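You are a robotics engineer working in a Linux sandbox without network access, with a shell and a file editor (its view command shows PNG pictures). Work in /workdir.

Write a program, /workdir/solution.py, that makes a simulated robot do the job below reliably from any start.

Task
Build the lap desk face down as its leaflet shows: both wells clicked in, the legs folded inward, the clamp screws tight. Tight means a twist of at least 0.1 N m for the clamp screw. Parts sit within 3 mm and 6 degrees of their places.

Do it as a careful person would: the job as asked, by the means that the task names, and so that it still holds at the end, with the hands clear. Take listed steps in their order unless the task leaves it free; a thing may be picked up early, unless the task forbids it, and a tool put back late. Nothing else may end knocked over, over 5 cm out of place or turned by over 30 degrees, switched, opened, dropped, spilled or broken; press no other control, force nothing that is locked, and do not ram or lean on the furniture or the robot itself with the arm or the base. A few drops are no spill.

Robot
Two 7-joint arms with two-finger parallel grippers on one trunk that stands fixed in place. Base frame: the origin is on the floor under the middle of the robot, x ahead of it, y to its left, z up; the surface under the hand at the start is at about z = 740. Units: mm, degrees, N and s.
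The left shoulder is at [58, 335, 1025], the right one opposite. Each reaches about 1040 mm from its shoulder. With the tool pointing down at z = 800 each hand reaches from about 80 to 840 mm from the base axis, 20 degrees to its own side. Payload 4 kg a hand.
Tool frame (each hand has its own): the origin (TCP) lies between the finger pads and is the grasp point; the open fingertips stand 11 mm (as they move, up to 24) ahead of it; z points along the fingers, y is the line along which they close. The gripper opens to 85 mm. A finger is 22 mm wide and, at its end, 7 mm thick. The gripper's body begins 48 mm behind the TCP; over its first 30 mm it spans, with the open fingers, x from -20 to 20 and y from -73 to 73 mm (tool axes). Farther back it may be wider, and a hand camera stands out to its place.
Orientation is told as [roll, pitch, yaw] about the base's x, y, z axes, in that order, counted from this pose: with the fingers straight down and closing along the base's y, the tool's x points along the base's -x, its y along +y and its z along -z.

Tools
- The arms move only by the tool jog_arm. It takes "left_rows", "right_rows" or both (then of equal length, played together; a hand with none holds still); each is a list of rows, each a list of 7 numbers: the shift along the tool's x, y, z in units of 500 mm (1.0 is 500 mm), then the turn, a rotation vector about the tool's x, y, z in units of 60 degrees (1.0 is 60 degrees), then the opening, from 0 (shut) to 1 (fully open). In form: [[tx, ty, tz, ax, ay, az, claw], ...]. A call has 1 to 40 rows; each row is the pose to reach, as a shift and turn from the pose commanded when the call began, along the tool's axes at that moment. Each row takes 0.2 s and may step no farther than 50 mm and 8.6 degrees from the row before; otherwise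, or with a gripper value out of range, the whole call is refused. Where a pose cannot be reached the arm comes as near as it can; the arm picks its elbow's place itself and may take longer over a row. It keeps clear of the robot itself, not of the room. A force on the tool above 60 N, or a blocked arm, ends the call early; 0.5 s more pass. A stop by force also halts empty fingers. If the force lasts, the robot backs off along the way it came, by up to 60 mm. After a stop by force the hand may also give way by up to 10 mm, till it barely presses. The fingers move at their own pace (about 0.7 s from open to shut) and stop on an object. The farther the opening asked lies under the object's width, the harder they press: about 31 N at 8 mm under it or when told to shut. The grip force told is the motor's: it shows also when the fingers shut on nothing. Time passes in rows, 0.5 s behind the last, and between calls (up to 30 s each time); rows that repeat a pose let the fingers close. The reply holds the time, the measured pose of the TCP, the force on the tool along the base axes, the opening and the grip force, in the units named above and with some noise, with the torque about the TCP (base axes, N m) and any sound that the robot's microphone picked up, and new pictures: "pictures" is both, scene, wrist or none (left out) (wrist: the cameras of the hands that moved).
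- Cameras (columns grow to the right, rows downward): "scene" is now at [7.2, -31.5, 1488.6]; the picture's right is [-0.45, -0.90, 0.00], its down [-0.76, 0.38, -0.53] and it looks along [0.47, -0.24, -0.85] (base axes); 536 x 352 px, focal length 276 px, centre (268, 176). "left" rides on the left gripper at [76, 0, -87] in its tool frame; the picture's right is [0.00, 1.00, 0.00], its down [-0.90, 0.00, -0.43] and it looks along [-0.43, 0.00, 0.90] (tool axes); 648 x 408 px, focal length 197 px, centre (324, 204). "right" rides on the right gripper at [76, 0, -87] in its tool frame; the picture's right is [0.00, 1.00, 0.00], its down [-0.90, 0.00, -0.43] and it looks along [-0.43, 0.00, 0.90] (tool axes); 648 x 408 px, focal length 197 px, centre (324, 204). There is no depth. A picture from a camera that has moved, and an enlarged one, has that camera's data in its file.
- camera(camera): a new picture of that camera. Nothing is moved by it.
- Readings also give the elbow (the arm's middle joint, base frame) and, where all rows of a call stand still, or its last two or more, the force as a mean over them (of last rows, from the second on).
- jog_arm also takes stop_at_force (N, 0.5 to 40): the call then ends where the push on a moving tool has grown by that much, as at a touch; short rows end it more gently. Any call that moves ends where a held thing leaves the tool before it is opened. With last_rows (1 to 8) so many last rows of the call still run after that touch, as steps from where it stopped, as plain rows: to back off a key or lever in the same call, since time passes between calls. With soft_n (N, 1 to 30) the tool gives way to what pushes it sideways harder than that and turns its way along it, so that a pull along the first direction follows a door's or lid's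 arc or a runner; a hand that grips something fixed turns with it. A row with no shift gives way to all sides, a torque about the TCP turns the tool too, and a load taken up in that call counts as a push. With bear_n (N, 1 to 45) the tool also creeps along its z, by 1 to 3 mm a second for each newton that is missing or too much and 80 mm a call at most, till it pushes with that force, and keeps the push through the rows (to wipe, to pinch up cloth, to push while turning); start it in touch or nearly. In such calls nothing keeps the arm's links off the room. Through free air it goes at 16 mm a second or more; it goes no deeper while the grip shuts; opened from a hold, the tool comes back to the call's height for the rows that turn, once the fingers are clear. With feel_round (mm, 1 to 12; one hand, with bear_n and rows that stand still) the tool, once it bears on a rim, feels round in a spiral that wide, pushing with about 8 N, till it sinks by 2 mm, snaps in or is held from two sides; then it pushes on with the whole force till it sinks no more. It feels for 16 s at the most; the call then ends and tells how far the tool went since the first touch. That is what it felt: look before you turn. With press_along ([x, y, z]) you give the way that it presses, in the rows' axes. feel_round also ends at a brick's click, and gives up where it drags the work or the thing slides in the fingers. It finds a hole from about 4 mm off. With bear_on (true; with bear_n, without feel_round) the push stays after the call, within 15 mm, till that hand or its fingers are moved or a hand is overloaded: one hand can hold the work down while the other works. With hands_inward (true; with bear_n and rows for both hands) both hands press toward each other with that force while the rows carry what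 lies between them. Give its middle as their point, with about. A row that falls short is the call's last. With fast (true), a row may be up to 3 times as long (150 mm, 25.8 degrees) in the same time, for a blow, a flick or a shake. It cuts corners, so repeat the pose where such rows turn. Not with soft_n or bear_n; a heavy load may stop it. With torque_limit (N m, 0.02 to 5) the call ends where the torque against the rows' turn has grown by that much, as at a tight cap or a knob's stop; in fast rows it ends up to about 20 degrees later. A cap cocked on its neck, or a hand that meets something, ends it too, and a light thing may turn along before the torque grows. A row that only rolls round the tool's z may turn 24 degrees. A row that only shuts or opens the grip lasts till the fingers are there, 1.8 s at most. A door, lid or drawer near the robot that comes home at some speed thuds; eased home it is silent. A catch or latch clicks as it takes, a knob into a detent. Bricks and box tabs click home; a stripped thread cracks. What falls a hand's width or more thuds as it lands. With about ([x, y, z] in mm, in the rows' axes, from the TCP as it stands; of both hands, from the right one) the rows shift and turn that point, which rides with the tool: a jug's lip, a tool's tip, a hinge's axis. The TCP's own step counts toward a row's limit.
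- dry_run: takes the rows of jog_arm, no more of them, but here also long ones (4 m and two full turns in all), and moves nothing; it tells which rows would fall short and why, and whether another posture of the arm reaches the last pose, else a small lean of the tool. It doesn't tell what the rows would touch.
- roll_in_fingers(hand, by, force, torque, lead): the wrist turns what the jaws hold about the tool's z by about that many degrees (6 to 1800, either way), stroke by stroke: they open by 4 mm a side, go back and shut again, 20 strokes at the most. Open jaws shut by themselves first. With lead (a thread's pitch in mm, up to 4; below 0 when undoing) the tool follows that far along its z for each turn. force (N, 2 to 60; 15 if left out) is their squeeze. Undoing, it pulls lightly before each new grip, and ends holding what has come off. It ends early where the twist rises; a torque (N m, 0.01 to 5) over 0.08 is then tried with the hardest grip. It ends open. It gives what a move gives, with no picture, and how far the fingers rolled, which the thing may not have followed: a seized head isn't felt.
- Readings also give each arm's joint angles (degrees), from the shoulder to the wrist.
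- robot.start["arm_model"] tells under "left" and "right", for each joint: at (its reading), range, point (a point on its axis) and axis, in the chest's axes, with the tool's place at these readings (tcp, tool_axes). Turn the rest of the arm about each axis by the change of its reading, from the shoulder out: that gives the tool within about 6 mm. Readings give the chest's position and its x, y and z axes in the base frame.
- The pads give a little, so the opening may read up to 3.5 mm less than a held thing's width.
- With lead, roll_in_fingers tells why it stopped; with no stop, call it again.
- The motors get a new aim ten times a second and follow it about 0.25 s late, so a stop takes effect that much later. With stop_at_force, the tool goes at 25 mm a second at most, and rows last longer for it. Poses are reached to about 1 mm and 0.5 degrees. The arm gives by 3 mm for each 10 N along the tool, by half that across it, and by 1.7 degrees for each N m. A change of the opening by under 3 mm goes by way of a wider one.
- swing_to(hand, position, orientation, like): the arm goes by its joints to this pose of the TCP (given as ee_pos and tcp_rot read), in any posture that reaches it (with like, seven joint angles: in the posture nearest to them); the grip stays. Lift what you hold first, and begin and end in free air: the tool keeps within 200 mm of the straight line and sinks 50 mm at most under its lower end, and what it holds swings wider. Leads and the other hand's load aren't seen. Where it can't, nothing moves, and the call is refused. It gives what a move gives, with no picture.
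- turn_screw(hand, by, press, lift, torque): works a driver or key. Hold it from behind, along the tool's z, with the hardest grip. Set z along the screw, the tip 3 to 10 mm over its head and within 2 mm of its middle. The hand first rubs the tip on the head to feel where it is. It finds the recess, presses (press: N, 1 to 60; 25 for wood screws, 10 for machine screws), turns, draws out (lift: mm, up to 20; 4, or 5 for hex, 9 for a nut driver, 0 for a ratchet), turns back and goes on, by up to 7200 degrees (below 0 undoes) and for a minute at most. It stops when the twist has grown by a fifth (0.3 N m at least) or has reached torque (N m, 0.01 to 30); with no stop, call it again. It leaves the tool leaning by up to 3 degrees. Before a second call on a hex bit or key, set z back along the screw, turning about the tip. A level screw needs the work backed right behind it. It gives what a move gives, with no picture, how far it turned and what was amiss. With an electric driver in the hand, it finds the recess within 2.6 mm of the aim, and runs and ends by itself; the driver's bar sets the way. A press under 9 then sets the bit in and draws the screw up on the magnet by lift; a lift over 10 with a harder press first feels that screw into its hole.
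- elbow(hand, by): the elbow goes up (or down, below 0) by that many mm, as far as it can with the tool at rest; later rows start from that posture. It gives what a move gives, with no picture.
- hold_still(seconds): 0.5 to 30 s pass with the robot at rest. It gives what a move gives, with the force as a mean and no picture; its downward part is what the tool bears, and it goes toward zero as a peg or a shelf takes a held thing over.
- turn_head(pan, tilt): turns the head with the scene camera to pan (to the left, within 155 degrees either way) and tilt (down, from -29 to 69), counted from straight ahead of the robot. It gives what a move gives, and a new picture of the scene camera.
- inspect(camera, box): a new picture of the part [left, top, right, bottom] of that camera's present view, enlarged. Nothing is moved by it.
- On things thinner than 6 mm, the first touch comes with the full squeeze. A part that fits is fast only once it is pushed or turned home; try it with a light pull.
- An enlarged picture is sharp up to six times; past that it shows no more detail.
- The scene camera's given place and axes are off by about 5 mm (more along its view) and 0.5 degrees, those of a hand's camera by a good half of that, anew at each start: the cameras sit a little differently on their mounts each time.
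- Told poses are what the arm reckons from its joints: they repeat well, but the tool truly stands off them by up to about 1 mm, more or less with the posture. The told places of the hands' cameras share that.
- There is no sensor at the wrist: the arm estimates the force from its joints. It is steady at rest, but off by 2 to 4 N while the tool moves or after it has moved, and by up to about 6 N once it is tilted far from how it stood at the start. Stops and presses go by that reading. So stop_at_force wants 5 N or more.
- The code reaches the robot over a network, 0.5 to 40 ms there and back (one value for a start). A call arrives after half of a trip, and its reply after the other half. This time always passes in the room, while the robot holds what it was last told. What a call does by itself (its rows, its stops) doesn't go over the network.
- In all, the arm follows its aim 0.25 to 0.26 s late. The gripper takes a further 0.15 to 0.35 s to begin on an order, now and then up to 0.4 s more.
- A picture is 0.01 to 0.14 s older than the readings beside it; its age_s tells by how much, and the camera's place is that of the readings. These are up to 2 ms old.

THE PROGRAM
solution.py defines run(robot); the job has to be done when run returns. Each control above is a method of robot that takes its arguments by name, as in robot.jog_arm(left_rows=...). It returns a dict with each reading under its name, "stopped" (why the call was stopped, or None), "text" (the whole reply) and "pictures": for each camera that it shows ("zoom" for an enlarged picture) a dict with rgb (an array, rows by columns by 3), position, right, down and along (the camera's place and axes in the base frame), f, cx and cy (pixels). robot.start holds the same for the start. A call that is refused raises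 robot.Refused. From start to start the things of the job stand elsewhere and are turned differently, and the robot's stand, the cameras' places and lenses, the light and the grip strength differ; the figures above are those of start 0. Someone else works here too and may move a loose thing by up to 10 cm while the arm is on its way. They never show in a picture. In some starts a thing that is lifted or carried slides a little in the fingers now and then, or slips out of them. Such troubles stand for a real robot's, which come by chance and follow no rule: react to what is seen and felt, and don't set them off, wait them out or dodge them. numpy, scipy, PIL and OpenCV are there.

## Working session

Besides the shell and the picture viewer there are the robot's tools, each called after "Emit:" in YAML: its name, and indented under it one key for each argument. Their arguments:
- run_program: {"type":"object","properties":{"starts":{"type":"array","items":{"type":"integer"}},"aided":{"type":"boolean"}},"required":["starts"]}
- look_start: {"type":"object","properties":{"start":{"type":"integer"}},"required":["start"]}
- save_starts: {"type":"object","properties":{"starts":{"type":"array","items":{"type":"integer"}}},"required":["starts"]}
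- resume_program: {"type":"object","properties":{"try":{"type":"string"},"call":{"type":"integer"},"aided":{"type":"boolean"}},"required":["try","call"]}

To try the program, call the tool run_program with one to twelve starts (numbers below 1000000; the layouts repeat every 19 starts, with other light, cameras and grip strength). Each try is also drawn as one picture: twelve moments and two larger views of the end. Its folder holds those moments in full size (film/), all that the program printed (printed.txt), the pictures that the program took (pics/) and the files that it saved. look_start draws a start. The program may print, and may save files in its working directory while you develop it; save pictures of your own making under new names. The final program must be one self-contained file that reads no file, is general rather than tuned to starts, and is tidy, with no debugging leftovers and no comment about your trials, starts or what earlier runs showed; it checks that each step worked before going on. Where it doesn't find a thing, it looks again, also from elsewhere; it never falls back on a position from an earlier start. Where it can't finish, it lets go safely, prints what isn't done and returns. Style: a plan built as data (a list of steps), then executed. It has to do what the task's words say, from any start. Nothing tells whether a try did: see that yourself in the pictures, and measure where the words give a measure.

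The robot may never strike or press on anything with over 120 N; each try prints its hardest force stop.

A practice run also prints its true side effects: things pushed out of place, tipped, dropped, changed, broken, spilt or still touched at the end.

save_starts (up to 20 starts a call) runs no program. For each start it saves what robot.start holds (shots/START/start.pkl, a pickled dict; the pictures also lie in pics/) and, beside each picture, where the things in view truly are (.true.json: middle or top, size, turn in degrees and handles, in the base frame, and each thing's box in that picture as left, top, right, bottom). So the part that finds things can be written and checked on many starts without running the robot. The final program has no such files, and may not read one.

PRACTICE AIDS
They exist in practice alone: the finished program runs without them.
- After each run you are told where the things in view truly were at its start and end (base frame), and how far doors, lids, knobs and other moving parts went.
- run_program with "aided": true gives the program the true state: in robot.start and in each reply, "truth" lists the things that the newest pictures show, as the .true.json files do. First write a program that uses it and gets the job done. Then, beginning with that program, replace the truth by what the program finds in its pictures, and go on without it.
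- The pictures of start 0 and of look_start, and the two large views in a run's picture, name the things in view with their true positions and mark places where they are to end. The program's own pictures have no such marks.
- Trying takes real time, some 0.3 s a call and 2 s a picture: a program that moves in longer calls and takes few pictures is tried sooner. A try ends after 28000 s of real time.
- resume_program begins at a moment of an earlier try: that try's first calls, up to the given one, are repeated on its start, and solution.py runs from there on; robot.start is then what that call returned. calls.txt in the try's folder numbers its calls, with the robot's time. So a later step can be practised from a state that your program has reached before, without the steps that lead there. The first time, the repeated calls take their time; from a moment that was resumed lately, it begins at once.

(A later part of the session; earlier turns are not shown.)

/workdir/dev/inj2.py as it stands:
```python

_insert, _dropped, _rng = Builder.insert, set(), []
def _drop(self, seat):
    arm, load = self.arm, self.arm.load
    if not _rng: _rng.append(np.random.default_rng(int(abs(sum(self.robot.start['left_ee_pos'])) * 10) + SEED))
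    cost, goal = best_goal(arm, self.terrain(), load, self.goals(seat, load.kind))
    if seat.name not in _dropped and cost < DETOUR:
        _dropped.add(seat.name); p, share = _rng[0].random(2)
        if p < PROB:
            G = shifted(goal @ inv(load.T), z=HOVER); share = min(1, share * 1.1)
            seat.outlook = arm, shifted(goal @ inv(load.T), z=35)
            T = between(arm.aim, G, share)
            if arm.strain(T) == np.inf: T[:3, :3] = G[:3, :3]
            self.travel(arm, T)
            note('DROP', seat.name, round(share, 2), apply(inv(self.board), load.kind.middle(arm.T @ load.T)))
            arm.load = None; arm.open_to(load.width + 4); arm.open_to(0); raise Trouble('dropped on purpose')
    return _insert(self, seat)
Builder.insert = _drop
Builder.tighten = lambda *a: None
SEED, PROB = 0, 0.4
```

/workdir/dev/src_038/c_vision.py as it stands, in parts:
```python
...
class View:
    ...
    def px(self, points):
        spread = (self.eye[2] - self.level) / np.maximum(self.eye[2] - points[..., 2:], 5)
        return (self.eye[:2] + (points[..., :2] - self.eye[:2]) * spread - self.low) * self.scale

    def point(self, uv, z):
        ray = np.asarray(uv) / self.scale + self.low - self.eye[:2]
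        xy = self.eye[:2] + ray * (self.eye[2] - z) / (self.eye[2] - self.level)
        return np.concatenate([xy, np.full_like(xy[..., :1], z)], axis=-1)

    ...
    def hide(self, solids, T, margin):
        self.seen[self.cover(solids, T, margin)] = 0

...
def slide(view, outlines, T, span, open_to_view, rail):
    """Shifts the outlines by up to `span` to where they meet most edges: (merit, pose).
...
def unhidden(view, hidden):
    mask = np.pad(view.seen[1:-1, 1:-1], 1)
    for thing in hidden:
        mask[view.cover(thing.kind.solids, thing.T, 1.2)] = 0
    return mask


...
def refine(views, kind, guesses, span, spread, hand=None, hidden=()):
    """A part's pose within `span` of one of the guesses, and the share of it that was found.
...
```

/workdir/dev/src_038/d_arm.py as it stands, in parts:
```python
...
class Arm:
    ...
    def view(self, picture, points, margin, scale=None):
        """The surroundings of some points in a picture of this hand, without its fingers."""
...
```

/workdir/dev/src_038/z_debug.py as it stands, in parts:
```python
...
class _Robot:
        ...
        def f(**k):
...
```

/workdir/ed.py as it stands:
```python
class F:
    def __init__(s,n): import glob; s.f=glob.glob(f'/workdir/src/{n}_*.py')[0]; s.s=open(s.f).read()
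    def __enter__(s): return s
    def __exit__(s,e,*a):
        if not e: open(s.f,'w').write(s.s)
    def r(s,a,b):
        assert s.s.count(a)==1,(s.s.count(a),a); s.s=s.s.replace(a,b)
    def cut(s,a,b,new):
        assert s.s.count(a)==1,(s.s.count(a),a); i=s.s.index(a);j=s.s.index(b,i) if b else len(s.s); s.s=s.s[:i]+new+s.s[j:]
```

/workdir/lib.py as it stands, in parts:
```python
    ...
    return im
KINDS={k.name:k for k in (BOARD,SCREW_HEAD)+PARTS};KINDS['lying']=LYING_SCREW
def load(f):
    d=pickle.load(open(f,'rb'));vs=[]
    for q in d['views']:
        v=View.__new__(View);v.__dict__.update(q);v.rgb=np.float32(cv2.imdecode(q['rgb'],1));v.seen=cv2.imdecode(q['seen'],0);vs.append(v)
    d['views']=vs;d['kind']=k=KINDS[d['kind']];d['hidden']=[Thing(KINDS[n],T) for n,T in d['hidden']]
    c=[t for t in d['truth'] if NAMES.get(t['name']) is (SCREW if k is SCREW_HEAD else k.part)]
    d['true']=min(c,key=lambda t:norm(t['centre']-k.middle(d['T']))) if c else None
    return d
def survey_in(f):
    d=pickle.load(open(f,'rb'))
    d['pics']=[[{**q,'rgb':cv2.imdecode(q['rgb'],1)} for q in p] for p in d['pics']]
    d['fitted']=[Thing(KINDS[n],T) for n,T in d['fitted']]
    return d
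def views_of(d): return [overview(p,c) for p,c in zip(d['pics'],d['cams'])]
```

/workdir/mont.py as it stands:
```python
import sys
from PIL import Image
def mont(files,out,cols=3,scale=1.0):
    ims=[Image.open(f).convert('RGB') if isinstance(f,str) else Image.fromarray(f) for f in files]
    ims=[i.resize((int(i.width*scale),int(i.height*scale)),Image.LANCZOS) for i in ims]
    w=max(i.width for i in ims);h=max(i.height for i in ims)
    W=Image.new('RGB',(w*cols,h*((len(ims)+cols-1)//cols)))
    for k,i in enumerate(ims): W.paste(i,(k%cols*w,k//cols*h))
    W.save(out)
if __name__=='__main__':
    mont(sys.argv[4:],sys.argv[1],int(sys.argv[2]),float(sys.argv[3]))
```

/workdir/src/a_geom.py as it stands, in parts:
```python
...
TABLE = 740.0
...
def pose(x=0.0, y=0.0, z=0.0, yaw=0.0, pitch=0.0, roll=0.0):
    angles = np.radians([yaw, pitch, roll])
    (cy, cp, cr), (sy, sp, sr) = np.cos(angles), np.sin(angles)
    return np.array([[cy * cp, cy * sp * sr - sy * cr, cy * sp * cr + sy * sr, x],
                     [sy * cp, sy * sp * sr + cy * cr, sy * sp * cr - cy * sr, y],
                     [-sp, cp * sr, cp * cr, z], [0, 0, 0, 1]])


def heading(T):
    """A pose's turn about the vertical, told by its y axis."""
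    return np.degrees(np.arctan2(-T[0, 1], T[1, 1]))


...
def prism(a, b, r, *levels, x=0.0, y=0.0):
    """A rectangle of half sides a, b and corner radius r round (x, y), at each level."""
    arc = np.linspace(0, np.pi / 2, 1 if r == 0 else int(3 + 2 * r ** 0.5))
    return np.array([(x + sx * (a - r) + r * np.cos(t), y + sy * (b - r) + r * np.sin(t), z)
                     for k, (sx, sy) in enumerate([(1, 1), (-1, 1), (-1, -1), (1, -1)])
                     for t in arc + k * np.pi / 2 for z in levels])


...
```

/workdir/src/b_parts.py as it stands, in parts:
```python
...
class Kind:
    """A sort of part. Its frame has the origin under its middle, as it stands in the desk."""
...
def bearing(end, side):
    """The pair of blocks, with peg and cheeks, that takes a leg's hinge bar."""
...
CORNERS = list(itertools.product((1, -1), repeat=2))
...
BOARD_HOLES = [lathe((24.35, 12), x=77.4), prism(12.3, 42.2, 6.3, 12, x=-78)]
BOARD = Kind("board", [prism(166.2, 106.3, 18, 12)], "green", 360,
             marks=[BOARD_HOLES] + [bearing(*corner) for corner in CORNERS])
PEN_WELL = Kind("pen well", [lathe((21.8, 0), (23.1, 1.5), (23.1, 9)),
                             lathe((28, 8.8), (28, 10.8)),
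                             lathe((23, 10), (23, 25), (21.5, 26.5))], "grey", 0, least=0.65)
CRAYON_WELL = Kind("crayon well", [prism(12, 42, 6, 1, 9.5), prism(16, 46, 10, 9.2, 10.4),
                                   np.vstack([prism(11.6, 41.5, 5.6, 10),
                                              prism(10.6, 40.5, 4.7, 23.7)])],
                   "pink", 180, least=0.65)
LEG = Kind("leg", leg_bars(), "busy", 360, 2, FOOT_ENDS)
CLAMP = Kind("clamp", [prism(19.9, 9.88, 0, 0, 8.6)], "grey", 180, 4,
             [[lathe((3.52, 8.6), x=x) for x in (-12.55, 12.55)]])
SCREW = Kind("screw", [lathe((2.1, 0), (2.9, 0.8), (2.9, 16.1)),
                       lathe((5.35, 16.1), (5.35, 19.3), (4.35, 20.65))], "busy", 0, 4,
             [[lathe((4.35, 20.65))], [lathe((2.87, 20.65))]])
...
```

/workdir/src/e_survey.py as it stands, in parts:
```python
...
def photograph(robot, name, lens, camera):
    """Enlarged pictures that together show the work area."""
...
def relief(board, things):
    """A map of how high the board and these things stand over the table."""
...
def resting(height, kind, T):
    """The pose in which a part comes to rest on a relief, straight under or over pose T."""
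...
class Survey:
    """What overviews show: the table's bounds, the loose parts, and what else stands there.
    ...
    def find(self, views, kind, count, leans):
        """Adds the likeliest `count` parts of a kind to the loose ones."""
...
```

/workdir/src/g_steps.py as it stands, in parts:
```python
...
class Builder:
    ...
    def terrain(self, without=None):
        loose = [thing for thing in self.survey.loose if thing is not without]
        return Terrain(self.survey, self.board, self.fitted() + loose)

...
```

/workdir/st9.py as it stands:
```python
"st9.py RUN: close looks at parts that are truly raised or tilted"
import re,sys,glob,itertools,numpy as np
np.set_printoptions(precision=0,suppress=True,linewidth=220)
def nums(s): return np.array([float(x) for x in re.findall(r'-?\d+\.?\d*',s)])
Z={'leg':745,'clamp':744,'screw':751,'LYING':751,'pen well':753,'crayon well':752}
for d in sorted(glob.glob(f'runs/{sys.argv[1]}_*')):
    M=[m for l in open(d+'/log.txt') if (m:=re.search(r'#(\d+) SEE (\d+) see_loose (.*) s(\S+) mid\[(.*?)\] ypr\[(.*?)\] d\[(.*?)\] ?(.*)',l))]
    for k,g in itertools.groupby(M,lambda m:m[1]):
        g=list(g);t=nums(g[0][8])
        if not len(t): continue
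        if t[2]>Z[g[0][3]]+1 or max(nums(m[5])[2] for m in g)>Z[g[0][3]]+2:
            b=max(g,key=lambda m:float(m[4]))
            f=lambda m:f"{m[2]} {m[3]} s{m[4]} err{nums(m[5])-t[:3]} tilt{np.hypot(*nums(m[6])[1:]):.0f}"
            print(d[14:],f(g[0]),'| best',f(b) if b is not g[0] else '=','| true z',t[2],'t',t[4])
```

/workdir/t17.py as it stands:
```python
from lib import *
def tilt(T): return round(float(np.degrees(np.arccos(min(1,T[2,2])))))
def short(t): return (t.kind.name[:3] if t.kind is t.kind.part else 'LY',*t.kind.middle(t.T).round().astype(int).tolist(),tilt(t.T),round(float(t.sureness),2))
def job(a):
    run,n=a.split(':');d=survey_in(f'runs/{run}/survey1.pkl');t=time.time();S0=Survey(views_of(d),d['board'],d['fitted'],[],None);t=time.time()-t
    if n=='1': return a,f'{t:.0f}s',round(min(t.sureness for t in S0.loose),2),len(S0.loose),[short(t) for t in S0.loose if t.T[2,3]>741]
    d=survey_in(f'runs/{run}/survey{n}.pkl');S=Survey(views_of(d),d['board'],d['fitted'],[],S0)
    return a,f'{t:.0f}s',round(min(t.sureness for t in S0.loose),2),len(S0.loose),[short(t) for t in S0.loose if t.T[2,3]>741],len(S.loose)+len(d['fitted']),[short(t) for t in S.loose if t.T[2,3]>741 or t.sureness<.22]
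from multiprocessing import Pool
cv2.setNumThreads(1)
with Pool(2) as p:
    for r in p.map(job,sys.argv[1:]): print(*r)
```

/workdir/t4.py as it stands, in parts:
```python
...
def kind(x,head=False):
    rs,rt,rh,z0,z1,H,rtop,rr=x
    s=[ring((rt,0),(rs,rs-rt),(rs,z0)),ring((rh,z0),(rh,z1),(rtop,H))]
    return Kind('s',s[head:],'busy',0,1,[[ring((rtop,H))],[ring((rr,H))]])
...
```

```bash
cd /workdir && cat > e17.py <<'E'
from ed import F
with F('c') as f:
    f.r('''def clearer(expected, rival):''','''def refine_propped(view, kind, T, span, hidden):
    """The same for a part that lies on something, so that its height and tilt are unsure."""
    def place(x):
        there = view.point(view.px(middle), middle[2] + x[0])
        return pose(*there, heading(T) + x[1], *x[2:]) @ pose(z=-kind.height / 2)

    def misfit(x):
        return -slide(view, kind.outlines, place(x), span, mask, None)[0]

    middle, mask = kind.middle(T), unhidden(view, hidden)
    if kind.tone != "busy":     # the glints on bare metal would mislead so wide a search
        bounds = np.outer((12, 12, 32, 32), (-1, 1))
        T = place(optimize.differential_evolution(misfit, bounds, maxiter=25, popsize=8, seed=0,
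                                                  polish=False).x)
    play = min(5, 120 / kind.radius)
    spread = 3, 3, 2, 4 * bool(kind.period), play, play
    return refine([view], kind, [T], span, spread, hidden=hidden)


def clearer(expected, rival):''')
with F('g') as f:
    f.cut('''        under = self.terrain(without=thing).relief
''','''        if score < way.least:''','''        score, way, T = max(found, key=first)
        propped = resting(self.terrain(without=thing).relief, way, T)
        if propped[2, 3] > TABLE + 2:
            T, score = clearer((T, score), refine_propped(view, way, propped, 14, twins))
''')
with F('e') as f:
    f.r("for solids in BOARD.marks:\n                view.hide","for solids in BEARINGS:\n                view.hide")
with F('b') as f:
    f.r('''BOARD = Kind("board", [prism(166.2, 106.3, 18, 12)], "green", 360,
             marks=[BOARD_HOLES] + [bearing(*corner) for corner in CORNERS])''','''BOARD = Kind("board", [prism(166.2, 106.3, 18, 12)], "green", 360, marks=[BOARD_HOLES] + BEARINGS)''')
    f.r('''x=-78)]
''','''x=-78)]
BEARINGS = [bearing(*corner) for corner in CORNERS]
''')
E
python3 e17.py && cat > t21.py <<'E'
"t21.py RUN_startN:see:survey = offline see_loose"
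from lib import *
def tilt(T): return np.degrees(np.arccos(min(1,T[2,2])))
def job(a):
    run,n,k=a.split(':');d=load(f'runs/{run}/see{int(n):03d}.pkl');S=survey_in(f'runs/{run}/survey{k}.pkl');k=d['kind'];t=time.time()
    P=resting(relief(S['board'],S['fitted']),k,d['T'])
    T,s=refine_propped(d['views'][0],k,P,14,d['hidden']);tr=d['true']
    return f"{a} {k.name} flat {d['s']:.2f} -> {s:.2f} err{k.middle(T)-tr['centre']} tilt {tilt(T):.1f} TRUE t{tr['tilt']} {time.time()-t:.0f}s"
from multiprocessing import Pool
cv2.setNumThreads(1)
with Pool(2) as p: print('\n'.join(p.map(job,sys.argv[1:])))
E
python3 t21.py 039_start62:8:2 033_start13:7:2 033_start13:14:2 033_start0:59:5 039_start60:58:3 039_start58:20:2 039_start59:20:2 039_start63:20:2 039_start63:43:3 039_start64:20:2 039_start64:40:3 039_start61:39:3
cat > t22.py <<'E'
"false finds on the board in first surveys"
from lib import *
import lib
def job(f):
    d=survey_in(f);ex=lib.examine;L=[]
    def spy(view,k,T,rise=0.):
        s,U=ex(view,k,T,rise)
        if U[2,3]>742: L.append((round(float(s),2),k.name if k is k.part else 'LY'))
        return s,U
    lib.examine=spy;S=Survey(views_of(d),d['board'],d['fitted'],[],None);lib.examine=ex
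    return f[5:],len(S.loose),[(t.kind.name,round(float(t.sureness),2)) for t in S.loose if t.T[2,3]>741],round(min(t.sureness for t in S.loose if t.kind.part is SCREW),2),sorted(L)[-2:]
from multiprocessing import Pool
cv2.setNumThreads(1)
with Pool(2) as p:
    for r in p.map(job,sum([sorted(glob.glob('runs/'+a)) for a in sys.argv[1:]],[])): print(*r)
E
python3 t22.py "034_*/survey1.pkl" "037_*/survey1.pkl" 039_start62/survey2.pkl
```

```text
039_start62:8:2 pen well flat 0.39 -> 0.80 err[ 0.07 -0.35  0.16] tilt 20.2 TRUE t23 6s
033_start13:7:2 pen well flat 0.48 -> 0.94 err[ 0.08  0.21 -1.29] tilt 14.9 TRUE t15 6s
033_start13:14:2 pen well flat 0.29 -> 0.88 err[ 0.24 -0.21 -0.9 ] tilt 14.8 TRUE t15 6s
033_start0:59:5 clamp flat 0.34 -> 0.81 err[-0.74  0.61  0.75] tilt 17.7 TRUE t162 7s
039_start60:58:3 clamp flat 0.73 -> 0.78 err[0.4  0.02 0.09] tilt 16.0 TRUE t16 6s
039_start58:20:2 leg flat 0.48 -> 0.82 err[-0.18  0.19 -1.31] tilt 11.3 TRUE t12 0s
039_start59:20:2 leg flat 0.57 -> 0.83 err[-1.    0.11 -0.61] tilt 8.2 TRUE t9 0s
039_start63:20:2 leg flat 0.36 -> 0.65 err[ 1.2  -0.03 -2.67] tilt 6.7 TRUE t6 0s
039_start63:43:3 leg flat 0.57 -> 0.83 err[ 0.44  0.18 -0.95] tilt 8.9 TRUE t9 0s
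039_start64:20:2 leg flat 0.66 -> 0.88 err[ 0.53  0.52 -0.86] tilt 12.1 TRUE t12 0s
039_start64:40:3 leg flat 0.56 -> 0.47 err[-0.85 -2.57 -5.88] tilt 0.2 TRUE t4 0s
039_start61:39:3 leg flat 0.66 -> 0.66 err[ 0.02 -3.7   0.09] tilt 6.1 TRUE t7 0s
034_start38/survey1.pkl 12 [] 0.49 [(0.38, 'LY'), (0.38, 'LY')]
034_start39/survey1.pkl 12 [] 0.52 [(0.34, 'screw'), (0.39, 'LY')]
034_start40/survey1.pkl 12 [] 0.57 [(0.38, 'LY'), (0.44, 'LY')]
034_start41/survey1.pkl 12 [] 0.59 [(0.36, 'LY'), (0.39, 'LY')]
034_start42/survey1.pkl 12 [] 0.49 [(0.38, 'LY'), (0.39, 'LY')]
034_start43/survey1.pkl 12 [] 0.51 [(0.36, 'LY'), (0.45, 'LY')]
034_start44/survey1.pkl 12 [] 0.53 [(0.36, 'screw'), (0.48, 'LY')]
034_start45/survey1.pkl 12 [] 0.33 [(0.36, 'LY'), (0.39, 'LY')]
034_start46/survey1.pkl 12 [] 0.58 [(0.35, 'LY'), (0.44, 'LY')]
034_start47/survey1.pkl 12 [] 0.44 [(0.43, 'LY'), (0.48, 'LY')]
034_start48/survey1.pkl 12 [] 0.64 [(0.36, 'LY'), (0.43, 'LY')]
034_start49/survey1.pkl 12 [] 0.56 [(0.38, 'LY'), (0.48, 'LY')]
037_start49/survey1.pkl 12 [] 0.53 [(0.36, 'screw'), (0.42, 'LY')]
037_start50/survey1.pkl 12 [] 0.58 [(0.39, 'LY'), (0.41, 'LY')]
037_start51/survey1.pkl 12 [] 0.59 [(0.39, 'LY'), (0.4, 'LY')]
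037_start52/survey1.pkl 12 [] 0.61 [(0.39, 'LY'), (0.39, 'screw')]
037_start53/survey1.pkl 12 [] 0.57 [(0.46, 'LY'), (0.46, 'LY')]
037_start54/survey1.pkl 12 [] 0.47 [(0.4, 'LY'), (0.44, 'LY')]
037_start55/survey1.pkl 12 [] 0.51 [(0.32, 'LY'), (0.47, 'LY')]
037_start56/survey1.pkl 12 [] 0.47 [(0.37, 'LY'), (0.4, 'LY')]
039_start62/survey2.pkl 12 [('pen well', 0.48)] 0.6 [(0.48, 'LY'), (0.48, 'pen well')]
```

```bash
cd /workdir && cat > e18.py <<'E'
from ed import F
with F('e') as f:
    f.cut('''        for leans, kind in itertools''','''        rough &=''','''        self.find(views, LEG)
        self.find(views, LEG, LEANS)
        self.find(views, CRAYON_WELL)
        self.find(views, PEN_WELL)
        for view in views:
            view.hide(BOARD_HOLES, board, 3)    # their edges would pass for small parts
        self.find(views, CLAMP)
        self.find(views, SCREW)
''')
    f.cut('''    def find(self, views, kind, count, leans):''','''        if not count:''','''    def find(self, views, kind, leans=(FLAT,)):
        """Adds the likeliest parts of a kind to the loose ones, as many as are missing."""
        count = kind.count - sum(thing.kind.part is kind for thing in self.fitted + self.loose)
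''')
    f.r("self.relief, self.doubted = relief(board, fitted), doubted","self.relief, self.fitted, self.doubted = relief(board, fitted), fitted, doubted")
    f.cut("LEANS = [np.eye(4)","def photograph(",'''FLAT = np.eye(4)
LEANS = [pose(z=18)] + [pose(z=14, yaw=yaw, pitch=9) @ pose(yaw=-yaw)      # of a leg on the board
                        for yaw in range(0, 360, 45)]


''')
    f.r("lean=LEANS[0]","lean=FLAT")
with F('b') as f:
    f.r("PARTS = LEG, CRAYON_WELL, PEN_WELL, CLAMP, SCREW\n","")
with F('g') as f:
    f.r("if self.survey else (-490, 660)","if self.survey else CAUTIOUS")
    f.r('''CLAMP_TOP = 30.6
THREAD = 6.2
DETOUR = 29         # the cost of setting a part down and taking it anew
''','''CLAMP_TOP = 30.6        # over the table
THREAD = 6.2            # how far a screw goes in by turning
DETOUR = 29             # the cost of setting a part down and taking it anew
CAUTIOUS = -490, 660    # how far right and ahead the hands may go before the room is surveyed
''')
E
python3 e18.py && sed -i 's/(BOARD,SCREW_HEAD)+PARTS/(BOARD,SCREW_HEAD,LEG,CRAYON_WELL,PEN_WELL,CLAMP,SCREW)/' lib.py && python3 t17.py 033_start4:2 039_start62:2 039_start58:2 039_start64:2 039_start64:3 039_start63:2 039_start63:3 039_start61:3 039_start59:2 039_start57:3 && ./mk.sh final && python3 lint.py
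sed -e 's/if p < PROB:/if p < (0.85 if seat.clicks else PROB):/' -e 's/share = min(1, share \* 1.1)/share = min(1, 0.35 + share * 0.68)/' -e 's/SEED, PROB = 0, 0.4/SEED, PROB = 7, 0.4/' dev/inj2.py > dev/inj5.py; cat >> dev/inj5.py <<'E'
_plan = plan
def plan(board): steps = _plan(board); return steps[:4] + steps[-2:]
E
./mk.sh dev/inj5.py
```

```text
033_start4:2 6s 0.28 12 [] 12 [('leg', 453, -250, 763, 11, 0.24)]
039_start62:2 7s 0.28 12 [] 12 [('pen', 369, -121, 765, 0, 0.48)]
039_start58:2 5s 0.27 12 [] 12 [('leg', 313, -194, 767, 8, 0.19)]
039_start64:2 6s 0.28 12 [] 12 [('leg', 330, -191, 762, 12, 0.22)]
039_start64:3 6s 0.28 12 [] 12 [('leg', 502, -275, 751, 3, 0.37)]
039_start63:2 6s 0.25 12 [] 12 [('leg', 509, -252, 758, 12, 0.15)]
039_start63:3 5s 0.25 12 [] 12 [('leg', 362, -315, 760, 10, 0.27)]
039_start61:3 4s 0.3 12 [] 12 [('leg', 444, -188, 764, 6, 0.38)]
039_start59:2 4s 0.28 12 [] 12 [('leg', 384, 2, 766, 8, 0.28)]
039_start57:3 4s 0.25 12 [] 12 [('leg', 287, -302, 754, 6, 0.33)]
1475 solution.py
undefined []
unused ['_', '__init__', '__post_init__']
attrs never read []
long [] lines 1475
[]
1595 solution.py
```

Emit:
run_program:
  starts: [62,67,68,69,70,71,72,73]
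  aided: true

```text
start 62: the program ran to its end; ended at 290 s after 159 calls; force stops 0; side effects: none; picture: runs/040_start62/film.png
truly, at the start (base frame, mm): desk board middle [356.0, -44.0, 755.0], turned -90.0 degrees; folding leg middle [323.0, -337.0, 745.0], turned -105.0 degrees; folding leg middle [605.0, -357.0, 745.0], turned -80.0 degrees; leg clamp middle [410.0, 186.0, 744.0], turned -119.0 degrees; leg clamp middle [517.0, -13.0, 744.0], turned -178.0 degrees; leg clamp middle [679.0, 167.0, 744.0], turned 172.0 degrees; leg clamp middle [498.0, 52.0, 744.0], turned -106.0 degrees; clamp screw middle [614.0, -143.0, 751.0], turned -45.0 degrees; clamp screw middle [494.0, -145.0, 751.0], turned -49.0 degrees; clamp screw middle [520.0, 143.0, 751.0], turned 162.0 degrees; clamp screw middle [593.0, -58.0, 751.0], turned -30.0 degrees; pen well middle [548.0, -192.0, 753.0], turned 96.0 degrees; crayon well middle [665.0, -196.0, 752.0], turned 12.0 degrees; bangle middle [525.0, 300.0, 747.0], turned 130.0 degrees; bangle middle [520.0, 395.0, 747.0], turned -150.0 degrees; bangle middle [620.0, 300.0, 747.0], turned -173.0 degrees
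truly, at the end (base frame, mm): desk board middle [356.0, -43.0, 755.0], turned -90.0 degrees; folding leg middle [356.0, 36.0, 757.0], turned -90.0 degrees; folding leg middle [356.0, -123.0, 757.0], turned 90.0 degrees; leg clamp middle [410.0, 186.0, 744.0], turned -119.0 degrees; leg clamp middle [517.0, -13.0, 744.0], turned -178.0 degrees; leg clamp middle [679.0, 167.0, 744.0], turned 172.0 degrees; leg clamp middle [498.0, 52.0, 744.0], turned -106.0 degrees; clamp screw middle [614.0, -143.0, 751.0], turned -45.0 degrees; clamp screw middle [494.0, -145.0, 751.0], turned -49.0 degrees; clamp screw middle [520.0, 143.0, 751.0], turned 162.0 degrees; clamp screw middle [593.0, -58.0, 751.0], turned -30.0 degrees; pen well middle [356.0, -121.0, 757.0], turned -60.0 degrees; crayon well middle [356.0, 35.0, 756.0], turned -90.0 degrees; bangle middle [520.0, 395.0, 747.0], turned -150.0 degrees; bangle middle [525.0, 300.0, 747.0], turned 130.0 degrees
fit pen well: dropped on purpose
fit leg 1: dropped on purpose
sim 290 real 217 cpu 31

start 67: the program ran to its end; ended at 391 s after 205 calls; force stops 0; side effects: none; picture: runs/040_start67/film.png
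truly, at the start (base frame, mm): desk board middle [341.0, -81.0, 755.0], turned -87.0 degrees; folding leg middle [334.0, -364.0, 745.0], turned 105.0 degrees; folding leg middle [567.0, -397.0, 745.0], turned 92.0 degrees; leg clamp middle [514.0, -10.0, 744.0], turned 172.0 degrees; leg clamp middle [566.0, 204.0, 744.0], turned 137.0 degrees; leg clamp middle [495.0, 57.0, 744.0], turned -57.0 degrees; leg clamp middle [524.0, -132.0, 744.0], turned 96.0 degrees; clamp screw middle [449.0, 194.0, 751.0], turned -36.0 degrees; clamp screw middle [483.0, 120.0, 751.0], turned -122.0 degrees; clamp screw middle [355.0, 176.0, 751.0], turned -64.0 degrees; clamp screw middle [523.0, 110.0, 751.0], turned 162.0 degrees; pen well middle [533.0, -255.0, 753.0], turned 24.0 degrees; crayon well middle [620.0, -163.0, 752.0], turned -103.0 degrees; screw holder middle [570.0, 50.0, 746.0], turned -90.0 degrees; bangle middle [525.0, 300.0, 747.0], turned 130.0 degrees; assembly screwdriver middle [643.0, 3.0, 755.0], turned -97.0 degrees
truly, at the end (base frame, mm): desk board middle [341.0, -81.0, 755.0], turned -87.0 degrees; folding leg middle [336.0, -1.0, 757.0], turned -87.0 degrees; folding leg middle [345.0, -161.0, 757.0], turned 93.0 degrees; leg clamp middle [514.0, -10.0, 744.0], turned 172.0 degrees; leg clamp middle [566.0, 204.0, 744.0], turned 137.0 degrees; leg clamp middle [495.0, 57.0, 744.0], turned -57.0 degrees; leg clamp middle [524.0, -132.0, 744.0], turned 96.0 degrees; clamp screw middle [449.0, 194.0, 751.0], turned -36.0 degrees; clamp screw middle [355.0, 176.0, 751.0], turned -64.0 degrees; pen well middle [345.0, -159.0, 757.0], turned -104.0 degrees; crayon well middle [337.0, -3.0, 756.0], turned -87.0 degrees; bangle middle [520.0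, 395.0, 747.0], turned -150.0 degrees; bangle middle [525.0, 300.0, 747.0], turned 130.0 degrees
fit pen well: dropped on purpose
fit crayon well: dropped on purpose
fit leg 1: dropped on purpose
fit leg 2: dropped on purpose
sim 391 real 317 cpu 46

start 68: the program ran to its end; ended at 492 s after 256 calls; force stops 0; side effects: none; picture: runs/040_start68/film.png
truly, at the start (base frame, mm): desk board middle [407.0, -133.0, 755.0], turned -87.0 degrees; folding leg middle [369.0, -411.0, 745.0], turned -95.0 degrees; folding leg middle [590.0, -421.0, 745.0], turned -63.0 degrees; leg clamp middle [450.0, 102.0, 744.0], turned -166.0 degrees; leg clamp middle [667.0, -262.0, 744.0], turned 107.0 degrees; leg clamp middle [657.0, -103.0, 744.0], turned -159.0 degrees; leg clamp middle [597.0, -111.0, 744.0], turned 173.0 degrees; clamp screw middle [641.0, 101.0, 751.0], turned 128.0 degrees; clamp screw middle [552.0, -77.0, 751.0], turned -149.0 degrees; clamp screw middle [579.0, 133.0, 751.0], turned -155.0 degrees; clamp screw middle [513.0, 149.0, 751.0], turned -172.0 degrees; pen well middle [586.0, -262.0, 753.0], turned -138.0 degrees; crayon well middle [619.0, -165.0, 752.0], turned -96.0 degrees; bangle middle [575.0, 250.0, 747.0], turned 130.0 degrees; bangle middle [670.0, 250.0, 747.0], turned -173.0 degrees; bangle middle [570.0, 345.0, 747.0], turned -150.0 degrees
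truly, at the end (base frame, mm): desk board middle [406.0, -133.0, 755.0], turned -87.0 degrees; folding leg middle [403.0, -53.0, 757.0], turned -87.0 degrees; folding leg middle [411.0, -213.0, 757.0], turned 93.0 degrees; leg clamp middle [450.0, 102.0, 744.0], turned -166.0 degrees; leg clamp middle [667.0, -262.0, 744.0], turned 107.0 degrees; leg clamp middle [657.0, -103.0, 744.0], turned -159.0 degrees; leg clamp middle [597.0, -111.0, 744.0], turned 173.0 degrees; clamp screw middle [552.0, -77.0, 751.0], turned -149.0 degrees; clamp screw middle [513.0, 149.0, 751.0], turned -172.0 degrees; pen well middle [411.0, -211.0, 757.0], turned 69.0 degrees; crayon well middle [402.0, -55.0, 756.0], turned -87.0 degrees; bangle middle [570.0, 345.0, 747.0], turned -150.0 degrees
fit pen well: the pen well is not where it was
fit pen well: dropped on purpose
fit crayon well: dropped on purpose
fit leg 1: dropped on purpose
fit leg 2: dropped on purpose
sim 492 real 360 cpu 61

start 69: the program ran to its end; ended at 243 s after 134 calls; force stops 0; side effects: none; picture: runs/040_start69/film.png
truly, at the start (base frame, mm): desk board middle [345.0, -69.0, 755.0], turned -87.0 degrees; folding leg middle [322.0, -355.0, 745.0], turned -84.0 degrees; folding leg middle [542.0, -359.0, 745.0], turned -104.0 degrees; leg clamp middle [411.0, 146.0, 744.0], turned -162.0 degrees; leg clamp middle [649.0, -190.0, 744.0], turned 87.0 degrees; leg clamp middle [512.0, -39.0, 744.0], turned -35.0 degrees; leg clamp middle [520.0, -107.0, 744.0], turned -46.0 degrees; clamp screw middle [598.0, -53.0, 751.0], turned -99.0 degrees; clamp screw middle [455.0, 203.0, 751.0], turned 41.0 degrees; clamp screw middle [489.0, 139.0, 751.0], turned 64.0 degrees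; clamp screw middle [498.0, 78.0, 751.0], turned -88.0 degrees; pen well middle [520.0, -205.0, 753.0], turned 111.0 degrees; crayon well middle [604.0, -127.0, 752.0], turned -84.0 degrees; bangle middle [525.0, 300.0, 747.0], turned 130.0 degrees; bangle middle [620.0, 300.0, 747.0], turned -173.0 degrees; screw holder middle [570.0, 50.0, 746.0], turned -90.0 degrees
truly, at the end (base frame, mm): desk board middle [345.0, -69.0, 755.0], turned -87.0 degrees; folding leg middle [341.0, 11.0, 757.0], turned -87.0 degrees; folding leg middle [349.0, -150.0, 757.0], turned 93.0 degrees; leg clamp middle [411.0, 146.0, 744.0], turned -162.0 degrees; leg clamp middle [649.0, -190.0, 744.0], turned 87.0 degrees; leg clamp middle [512.0, -39.0, 744.0], turned -35.0 degrees; leg clamp middle [520.0, -107.0, 744.0], turned -46.0 degrees; clamp screw middle [598.0, -53.0, 751.0], turned -99.0 degrees; clamp screw middle [455.0, 203.0, 751.0], turned 41.0 degrees; clamp screw middle [489.0, 139.0, 751.0], turned 64.0 degrees; clamp screw middle [498.0, 78.0, 751.0], turned -88.0 degrees; pen well middle [349.0, -147.0, 757.0], turned -4.0 degrees; crayon well middle [341.0, 9.0, 756.0], turned 93.0 degrees; bangle middle [520.0, 395.0, 747.0], turned -150.0 degrees; bangle middle [525.0, 300.0, 747.0], turned 130.0 degrees
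fit pen well: dropped on purpose
sim 243 real 183 cpu 24

start 70: the program ran to its end; ended at 767 s after 371 calls; force stops 0; side effects: none; picture: runs/040_start70/film.png
truly, at the start (base frame, mm): desk board middle [339.0, -55.0, 755.0], turned -90.0 degrees; folding leg middle [318.0, -370.0, 745.0], turned -101.0 degrees; folding leg middle [517.0, -372.0, 745.0], turned 173.0 degrees; leg clamp middle [503.0, -22.0, 744.0], turned 15.0 degrees; leg clamp middle [531.0, -156.0, 744.0], turned -167.0 degrees; leg clamp middle [396.0, 234.0, 744.0], turned 36.0 degrees; leg clamp middle [456.0, 205.0, 744.0], turned 58.0 degrees; clamp screw middle [502.0, 31.0, 751.0], turned 142.0 degrees; clamp screw middle [385.0, 191.0, 751.0], turned -164.0 degrees; clamp screw middle [548.0, -67.0, 751.0], turned -81.0 degrees; clamp screw middle [626.0, -285.0, 751.0], turned 88.0 degrees; pen well middle [532.0, -226.0, 753.0], turned 90.0 degrees; crayon well middle [627.0, -170.0, 752.0], turned -44.0 degrees; bangle middle [525.0, 300.0, 747.0], turned 130.0 degrees; bangle middle [620.0, 300.0, 747.0], turned -173.0 degrees; bangle middle [520.0, 395.0, 747.0], turned -150.0 degrees
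truly, at the end (base frame, mm): desk board middle [339.0, -55.0, 755.0], turned -90.0 degrees; folding leg middle [318.0, -370.0, 745.0], turned -101.0 degrees; folding leg middle [517.0, -372.0, 745.0], turned 173.0 degrees; leg clamp middle [503.0, -22.0, 744.0], turned 15.0 degrees; leg clamp middle [531.0, -156.0, 744.0], turned -167.0 degrees; leg clamp middle [396.0, 234.0, 744.0], turned 36.0 degrees; leg clamp middle [456.0, 205.0, 744.0], turned 58.0 degrees; clamp screw middle [502.0, 31.0, 751.0], turned 142.0 degrees; clamp screw middle [385.0, 191.0, 751.0], turned -164.0 degrees; clamp screw middle [548.0, -67.0, 751.0], turned -81.0 degrees; pen well middle [339.0, -133.0, 757.0], turned -93.0 degrees; crayon well middle [430.0, -47.0, 768.0], turned 50.0 degrees; bangle middle [520.0, 395.0, 747.0], turned -150.0 degrees; bangle middle [525.0, 300.0, 747.0], turned 130.0 degrees
fit pen well: dropped on purpose
fit pen well: the pen well slipped out of the fingers
fit crayon well: dropped on purpose
fit crayon well: the crayon well is not where it was
fit crayon well: the fingers did not get the crayon well
fit crayon well: the crayon well is not where it was
fit crayon well: the fingers did not get the crayon well
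fit crayon well: the crayon well is not where it was
fit crayon well: the crayon well is not where it was
fit crayon well: no crayon well is in sight and within reach
Not done: fit crayon well, fit leg 1, fit leg 2, check pen well, check crayon well
sim 767 real 640 cpu 201

start 71: the program ran to its end; ended at 338 s after 182 calls; force stops 0; side effects: none; picture: runs/040_start71/film.png
truly, at the start (base frame, mm): desk board middle [445.0, 45.0, 755.0], turned -86.0 degrees; folding leg middle [400.0, -349.0, 745.0], turned -91.0 degrees; folding leg middle [607.0, -345.0, 745.0], turned -100.0 degrees; leg clamp middle [602.0, 164.0, 744.0], turned 178.0 degrees; leg clamp middle [507.0, -187.0, 744.0], turned 158.0 degrees; leg clamp middle [446.0, -196.0, 744.0], turned -99.0 degrees; leg clamp middle [587.0, -226.0, 744.0], turned -111.0 degrees; clamp screw middle [591.0, 127.0, 751.0], turned 39.0 degrees; clamp screw middle [618.0, -168.0, 751.0], turned -17.0 degrees; clamp screw middle [683.0, 140.0, 751.0], turned -57.0 degrees; clamp screw middle [652.0, -172.0, 751.0], turned 167.0 degrees; pen well middle [643.0, -92.0, 753.0], turned -112.0 degrees; crayon well middle [740.0, -179.0, 752.0], turned 155.0 degrees; screw holder middle [670.0, 50.0, 746.0], turned -90.0 degrees; bangle middle [625.0, 300.0, 747.0], turned 130.0 degrees; bangle middle [620.0, 395.0, 747.0], turned -150.0 degrees
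truly, at the end (base frame, mm): desk board middle [445.0, 45.0, 755.0], turned -86.0 degrees; folding leg middle [440.0, 125.0, 757.0], turned -86.0 degrees; folding leg middle [451.0, -35.0, 757.0], turned 93.0 degrees; leg clamp middle [602.0, 164.0, 744.0], turned 178.0 degrees; leg clamp middle [507.0, -187.0, 744.0], turned 158.0 degrees; leg clamp middle [446.0, -196.0, 744.0], turned -99.0 degrees; leg clamp middle [587.0, -226.0, 744.0], turned -111.0 degrees; clamp screw middle [618.0, -168.0, 751.0], turned -17.0 degrees; clamp screw middle [652.0, -172.0, 751.0], turned 167.0 degrees; pen well middle [450.0, -33.0, 757.0], turned 118.0 degrees; crayon well middle [440.0, 123.0, 756.0], turned 94.0 degrees
fit pen well: dropped on purpose
fit crayon well: dropped on purpose
fit leg 1: dropped on purpose
sim 338 real 267 cpu 40

start 72: the program ran to its end; ended at 296 s after 159 calls; force stops 0; side effects: none; picture: runs/040_start72/film.png
truly, at the start (base frame, mm): desk board middle [452.0, -131.0, 755.0], turned -90.0 degrees; folding leg middle [476.0, -392.0, 745.0], turned -89.0 degrees; folding leg middle [702.0, -397.0, 745.0], turned -105.0 degrees; leg clamp middle [460.0, 106.0, 744.0], turned 100.0 degrees; leg clamp middle [662.0, 130.0, 744.0], turned -44.0 degrees; leg clamp middle [807.0, 66.0, 744.0], turned 95.0 degrees; leg clamp middle [664.0, -110.0, 744.0], turned -4.0 degrees; clamp screw middle [588.0, -105.0, 751.0], turned 91.0 degrees; clamp screw middle [764.0, -183.0, 751.0], turned 161.0 degrees; clamp screw middle [711.0, -218.0, 751.0], turned 168.0 degrees; clamp screw middle [506.0, 173.0, 751.0], turned 154.0 degrees; pen well middle [640.0, -251.0, 753.0], turned -153.0 degrees; crayon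 well middle [663.0, -168.0, 752.0], turned -93.0 degrees; bangle middle [625.0, 250.0, 747.0], turned 130.0 degrees; screw holder middle [670.0, 0.0, 746.0], turned -90.0 degrees; assembly screwdriver middle [728.0, -26.0, 755.0], turned -89.0 degrees
truly, at the end (base frame, mm): desk board middle [452.0, -131.0, 755.0], turned -90.0 degrees; folding leg middle [451.0, -210.0, 757.0], turned 90.0 degrees; folding leg middle [452.0, -50.0, 757.0], turned -90.0 degrees; leg clamp middle [460.0, 106.0, 744.0], turned 100.0 degrees; leg clamp middle [662.0, 130.0, 744.0], turned -44.0 degrees; leg clamp middle [807.0, 66.0, 744.0], turned 95.0 degrees; leg clamp middle [664.0, -110.0, 744.0], turned -4.0 degrees; clamp screw middle [588.0, -105.0, 751.0], turned 91.0 degrees; clamp screw middle [764.0, -183.0, 751.0], turned 161.0 degrees; clamp screw middle [711.0, -218.0, 751.0], turned 168.0 degrees; clamp screw middle [506.0, 173.0, 751.0], turned 154.0 degrees; pen well middle [452.0, -209.0, 757.0], turned 116.0 degrees; crayon well middle [452.0, -53.0, 756.0], turned -91.0 degrees
fit crayon well: dropped on purpose
fit leg 1: dropped on purpose
sim 296 real 229 cpu 30

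start 73: the program ran to its end; ended at 681 s after 359 calls; force stops 0; side effects: none; picture: runs/040_start73/film.png
truly, at the start (base frame, mm): desk board middle [403.0, 4.0, 755.0], turned 92.0 degrees; folding leg middle [369.0, -372.0, 745.0], turned 20.0 degrees; folding leg middle [592.0, -368.0, 745.0], turned 12.0 degrees; leg clamp middle [580.0, -70.0, 744.0], turned 59.0 degrees; leg clamp middle [655.0, 200.0, 744.0], turned -175.0 degrees; leg clamp middle [492.0, -223.0, 744.0], turned -61.0 degrees; leg clamp middle [565.0, 67.0, 744.0], turned -178.0 degrees; clamp screw middle [556.0, -191.0, 751.0], turned 123.0 degrees; clamp screw middle [638.0, 163.0, 751.0], turned -146.0 degrees; clamp screw middle [574.0, 16.0, 751.0], turned 74.0 degrees; pen well middle [637.0, -192.0, 753.0], turned 170.0 degrees; crayon well middle [378.0, -209.0, 752.0], turned 91.0 degrees; screw holder middle [620.0, 50.0, 746.0], turned -90.0 degrees; bangle middle [575.0, 300.0, 747.0], turned 130.0 degrees; bangle middle [670.0, 300.0, 747.0], turned -173.0 degrees; bangle middle [570.0, 395.0, 747.0], turned -150.0 degrees
truly, at the end (base frame, mm): desk board middle [403.0, 4.0, 755.0], turned 92.0 degrees; folding leg middle [369.0, -372.0, 745.0], turned 20.0 degrees; folding leg middle [592.0, -368.0, 745.0], turned 12.0 degrees; leg clamp middle [580.0, -70.0, 744.0], turned 59.0 degrees; leg clamp middle [655.0, 200.0, 744.0], turned -175.0 degrees; leg clamp middle [492.0, -223.0, 744.0], turned -61.0 degrees; leg clamp middle [565.0, 67.0, 744.0], turned -178.0 degrees; clamp screw middle [556.0, -191.0, 751.0], turned 123.0 degrees; clamp screw middle [715.0, -128.0, 751.0], turned 133.0 degrees; clamp screw middle [574.0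, 16.0, 751.0], turned 74.0 degrees; pen well middle [401.0, 82.0, 757.0], turned -26.0 degrees; crayon well middle [427.0, -65.0, 767.0], turned -124.0 degrees; bangle middle [570.0, 395.0, 747.0], turned -150.0 degrees; bangle middle [575.0, 300.0, 747.0], turned 130.0 degrees
fit pen well: dropped on purpose
fit crayon well: dropped on purpose
fit crayon well: the fingers did not get the crayon well
fit crayon well: the crayon well is not where it was
fit crayon well: the fingers did not get the crayon well
fit crayon well: the crayon well is not where it was
fit crayon well: the fingers did not get the crayon well
fit crayon well: the fingers did not get the crayon well
fit crayon well: the fingers did not get the crayon well
Not done: fit crayon well, fit leg 1, fit leg 2, check pen well, check crayon well
sim 681 real 563 cpu 184
```

```bash
cd /workdir && python3 st9.py 040 | awk '{k=$1 $3; if(c[k]++<3) print}' | cut -c1-170; grep -B5 -m1 "slipped out" runs/040_start70/log.txt | cut -c1-200; for s in 70 73; do grep "see_loose crayon" runs/040_start$s/log.txt | sed -n '3p;5p' | awk -v s=$s '{printf "runs/040_start%s/see%s.png ", s, $4}'; done > /tmp/l; python3 mont.py v/m.png 3 1 $(cat /tmp/l) runs/039_start66/see015.png runs/039_start66/see023.png
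```

```text
62 008 pen well s0.99 err[-1. -1.  0.] tilt0 | best 009 pen well s1.00 err[-1. -1. -0.] tilt0 | true z 765.0 t 0.0
62 025 leg s0.79 err[-1. -1. -0.] tilt0 | best = | true z 757.0 t 0.0
67 008 pen well s0.84 err[ 0.  0. -0.] tilt1 | best 009 pen well s0.85 err[1. 0. 0.] tilt2 | true z 766.0 t 2.0
67 019 crayon well s0.99 err[-1. -0. -1.] tilt0 | best 020 crayon well s1.00 err[-0.  0. -0.] tilt0 | true z 764.0 t 0.0
67 030 leg s0.81 err[ 1. -0. -0.] tilt0 | best = | true z 757.0 t 0.0
67 041 leg s0.63 err[-1. -1. -0.] tilt6 | best 042 leg s0.68 err[-1. -1. -1.] tilt5 | true z 764.0 t 7.0
68 015 pen well s1.00 err[0. 0. 0.] tilt0 | best = | true z 765.0 t 0.0
68 026 crayon well s0.93 err[-1.  1. -1.] tilt0 | best 027 crayon well s0.98 err[-0.  1.  0.] tilt0 | true z 764.0 t 0.0
68 037 leg s0.73 err[-0.  1. -0.] tilt0 | best 038 leg s0.78 err[-0.  1. -0.] tilt0 | true z 757.0 t 0.0
68 048 leg s0.85 err[-0.  0.  0.] tilt5 | best 049 leg s0.87 err[-0.  0. -1.] tilt4 | true z 751.0 t 5.0
69 008 pen well s0.92 err[ 0.  1. -0.] tilt0 | best 009 pen well s0.93 err[ 0.  1. -0.] tilt0 | true z 765.0 t 0.0
70 008 pen well s0.96 err[ 0. -0.  0.] tilt0 | best = | true z 765.0 t 0.0
70 019 pen well s0.23 err[6. 2. 3.] tilt0 | best 020 pen well s0.77 err[ 0.  0. -0.] tilt23 | true z 762.0 t 26.0
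70 021 pen well s0.88 err[ 1.  0. -0.] tilt23 | best 022 pen well s0.95 err[ 1. -0. -0.] tilt26 | true z 762.0 t 26.0
70 033 crayon well s0.43 err[-9. -1. -5.] tilt0 | best 034 crayon well s0.63 err[ -9.   0. -10.] tilt28 | true z 768.0 t 62.0
70 038 crayon well s0.47 err[-7. -0. -5.] tilt0 | best 039 crayon well s0.72 err[ -6.   2. -13.] tilt17 | true z 768.0 t 62.0
70 040 crayon well s0.49 err[ -8.   5. -13.] tilt17 | best 041 crayon well s0.67 err[0. 3. 4.] tilt18 | true z 768.0 t 62.0
71 008 pen well s0.92 err[ 1. -0. -0.] tilt0 | best 009 pen well s0.95 err[ 0. -0. -1.] tilt0 | true z 765.0 t 0.0
71 019 crayon well s1.00 err[ 0. -0. -1.] tilt0 | best = | true z 764.0 t 0.0
71 030 leg s0.82 err[ 1.  0. -1.] tilt12 | best 031 leg s0.84 err[ 1.  0. -1.] tilt12 | true z 761.0 t 13.0
72 014 crayon well s0.96 err[-1. -0. -1.] tilt0 | best 015 crayon well s0.98 err[-1. -0. -1.] tilt1 | true z 764.0 t 0.0
72 025 leg s0.79 err[-1.  0. -2.] tilt6 | best 026 leg s0.81 err[-1. -0. -1.] tilt7 | true z 766.0 t 7.0
73 008 pen well s1.00 err[ 1. -1. -0.] tilt0 | best = | true z 765.0 t 0.0
73 019 crayon well s0.53 err[-3.  2. -3.] tilt1 | best 020 crayon well s0.84 err[-2.  2. -7.] tilt32 | true z 767.0 t 110.0
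73 021 crayon well s0.63 err[-2.  5. -7.] tilt32 | best 022 crayon well s0.75 err[-1. -2.  3.] tilt25 | true z 767.0 t 110.0
73 029 crayon well s0.46 err[-4.  2. -4.] tilt0 | best 030 crayon well s0.77 err[-4.  4. -9.] tilt19 | true z 767.0 t 110.0
 119.9 #53    r jog_a 10x[0.0, 0.0, 36.0, 0.0, -0.0, -0.0, 60.0] {'stop_at_force': 7} p[374.3, -124.3, 787.1] r[0.2, 0.0, -149.9] F[-1.1, -1.2, 0.7] T-0.06 g60.3/0.1 q3,7=-0.6,-4.2 ey-209
 121.9 #54    r jog_a 2x[0.0, 0.0, 0.0, 0.0, 0.0, 0.0, 0.0]  p[374.1, -124.2, 787.0] r[0.2, 0.0, -149.9] F[-0.6, -0.8, 1.2] T-0.06 g46.8/44.5 q3,7=-0.6,-4.2 ey-209
 123.4 #55    r jog_a 5x[-0.0, 0.0, -46.0, -0.0, 0.0, -0.0, 0.0]  p[374.3, -123.9, 832.7] r[0.2, 0.0, -149.9] F[-0.4, -2.7, 1.2] T-0.11 g46.8/44.7 q3,7=-0.9,-4.2 ey-230
 123.4 #55 == insert pen well
 127.8 #56    r swing   p[344.2, -132.0, 825.6] r[-0.1, 0.0, 135.7] F[-0.6, -1.6, 0.5] T0.04 g0.0/36.1 q3,7=1.2,-77.9 ey-228 stopped (right hand): the held thing left the tool; the commanded pose is n
 127.8 #56 !! insert the pen well slipped out of the fingers
```

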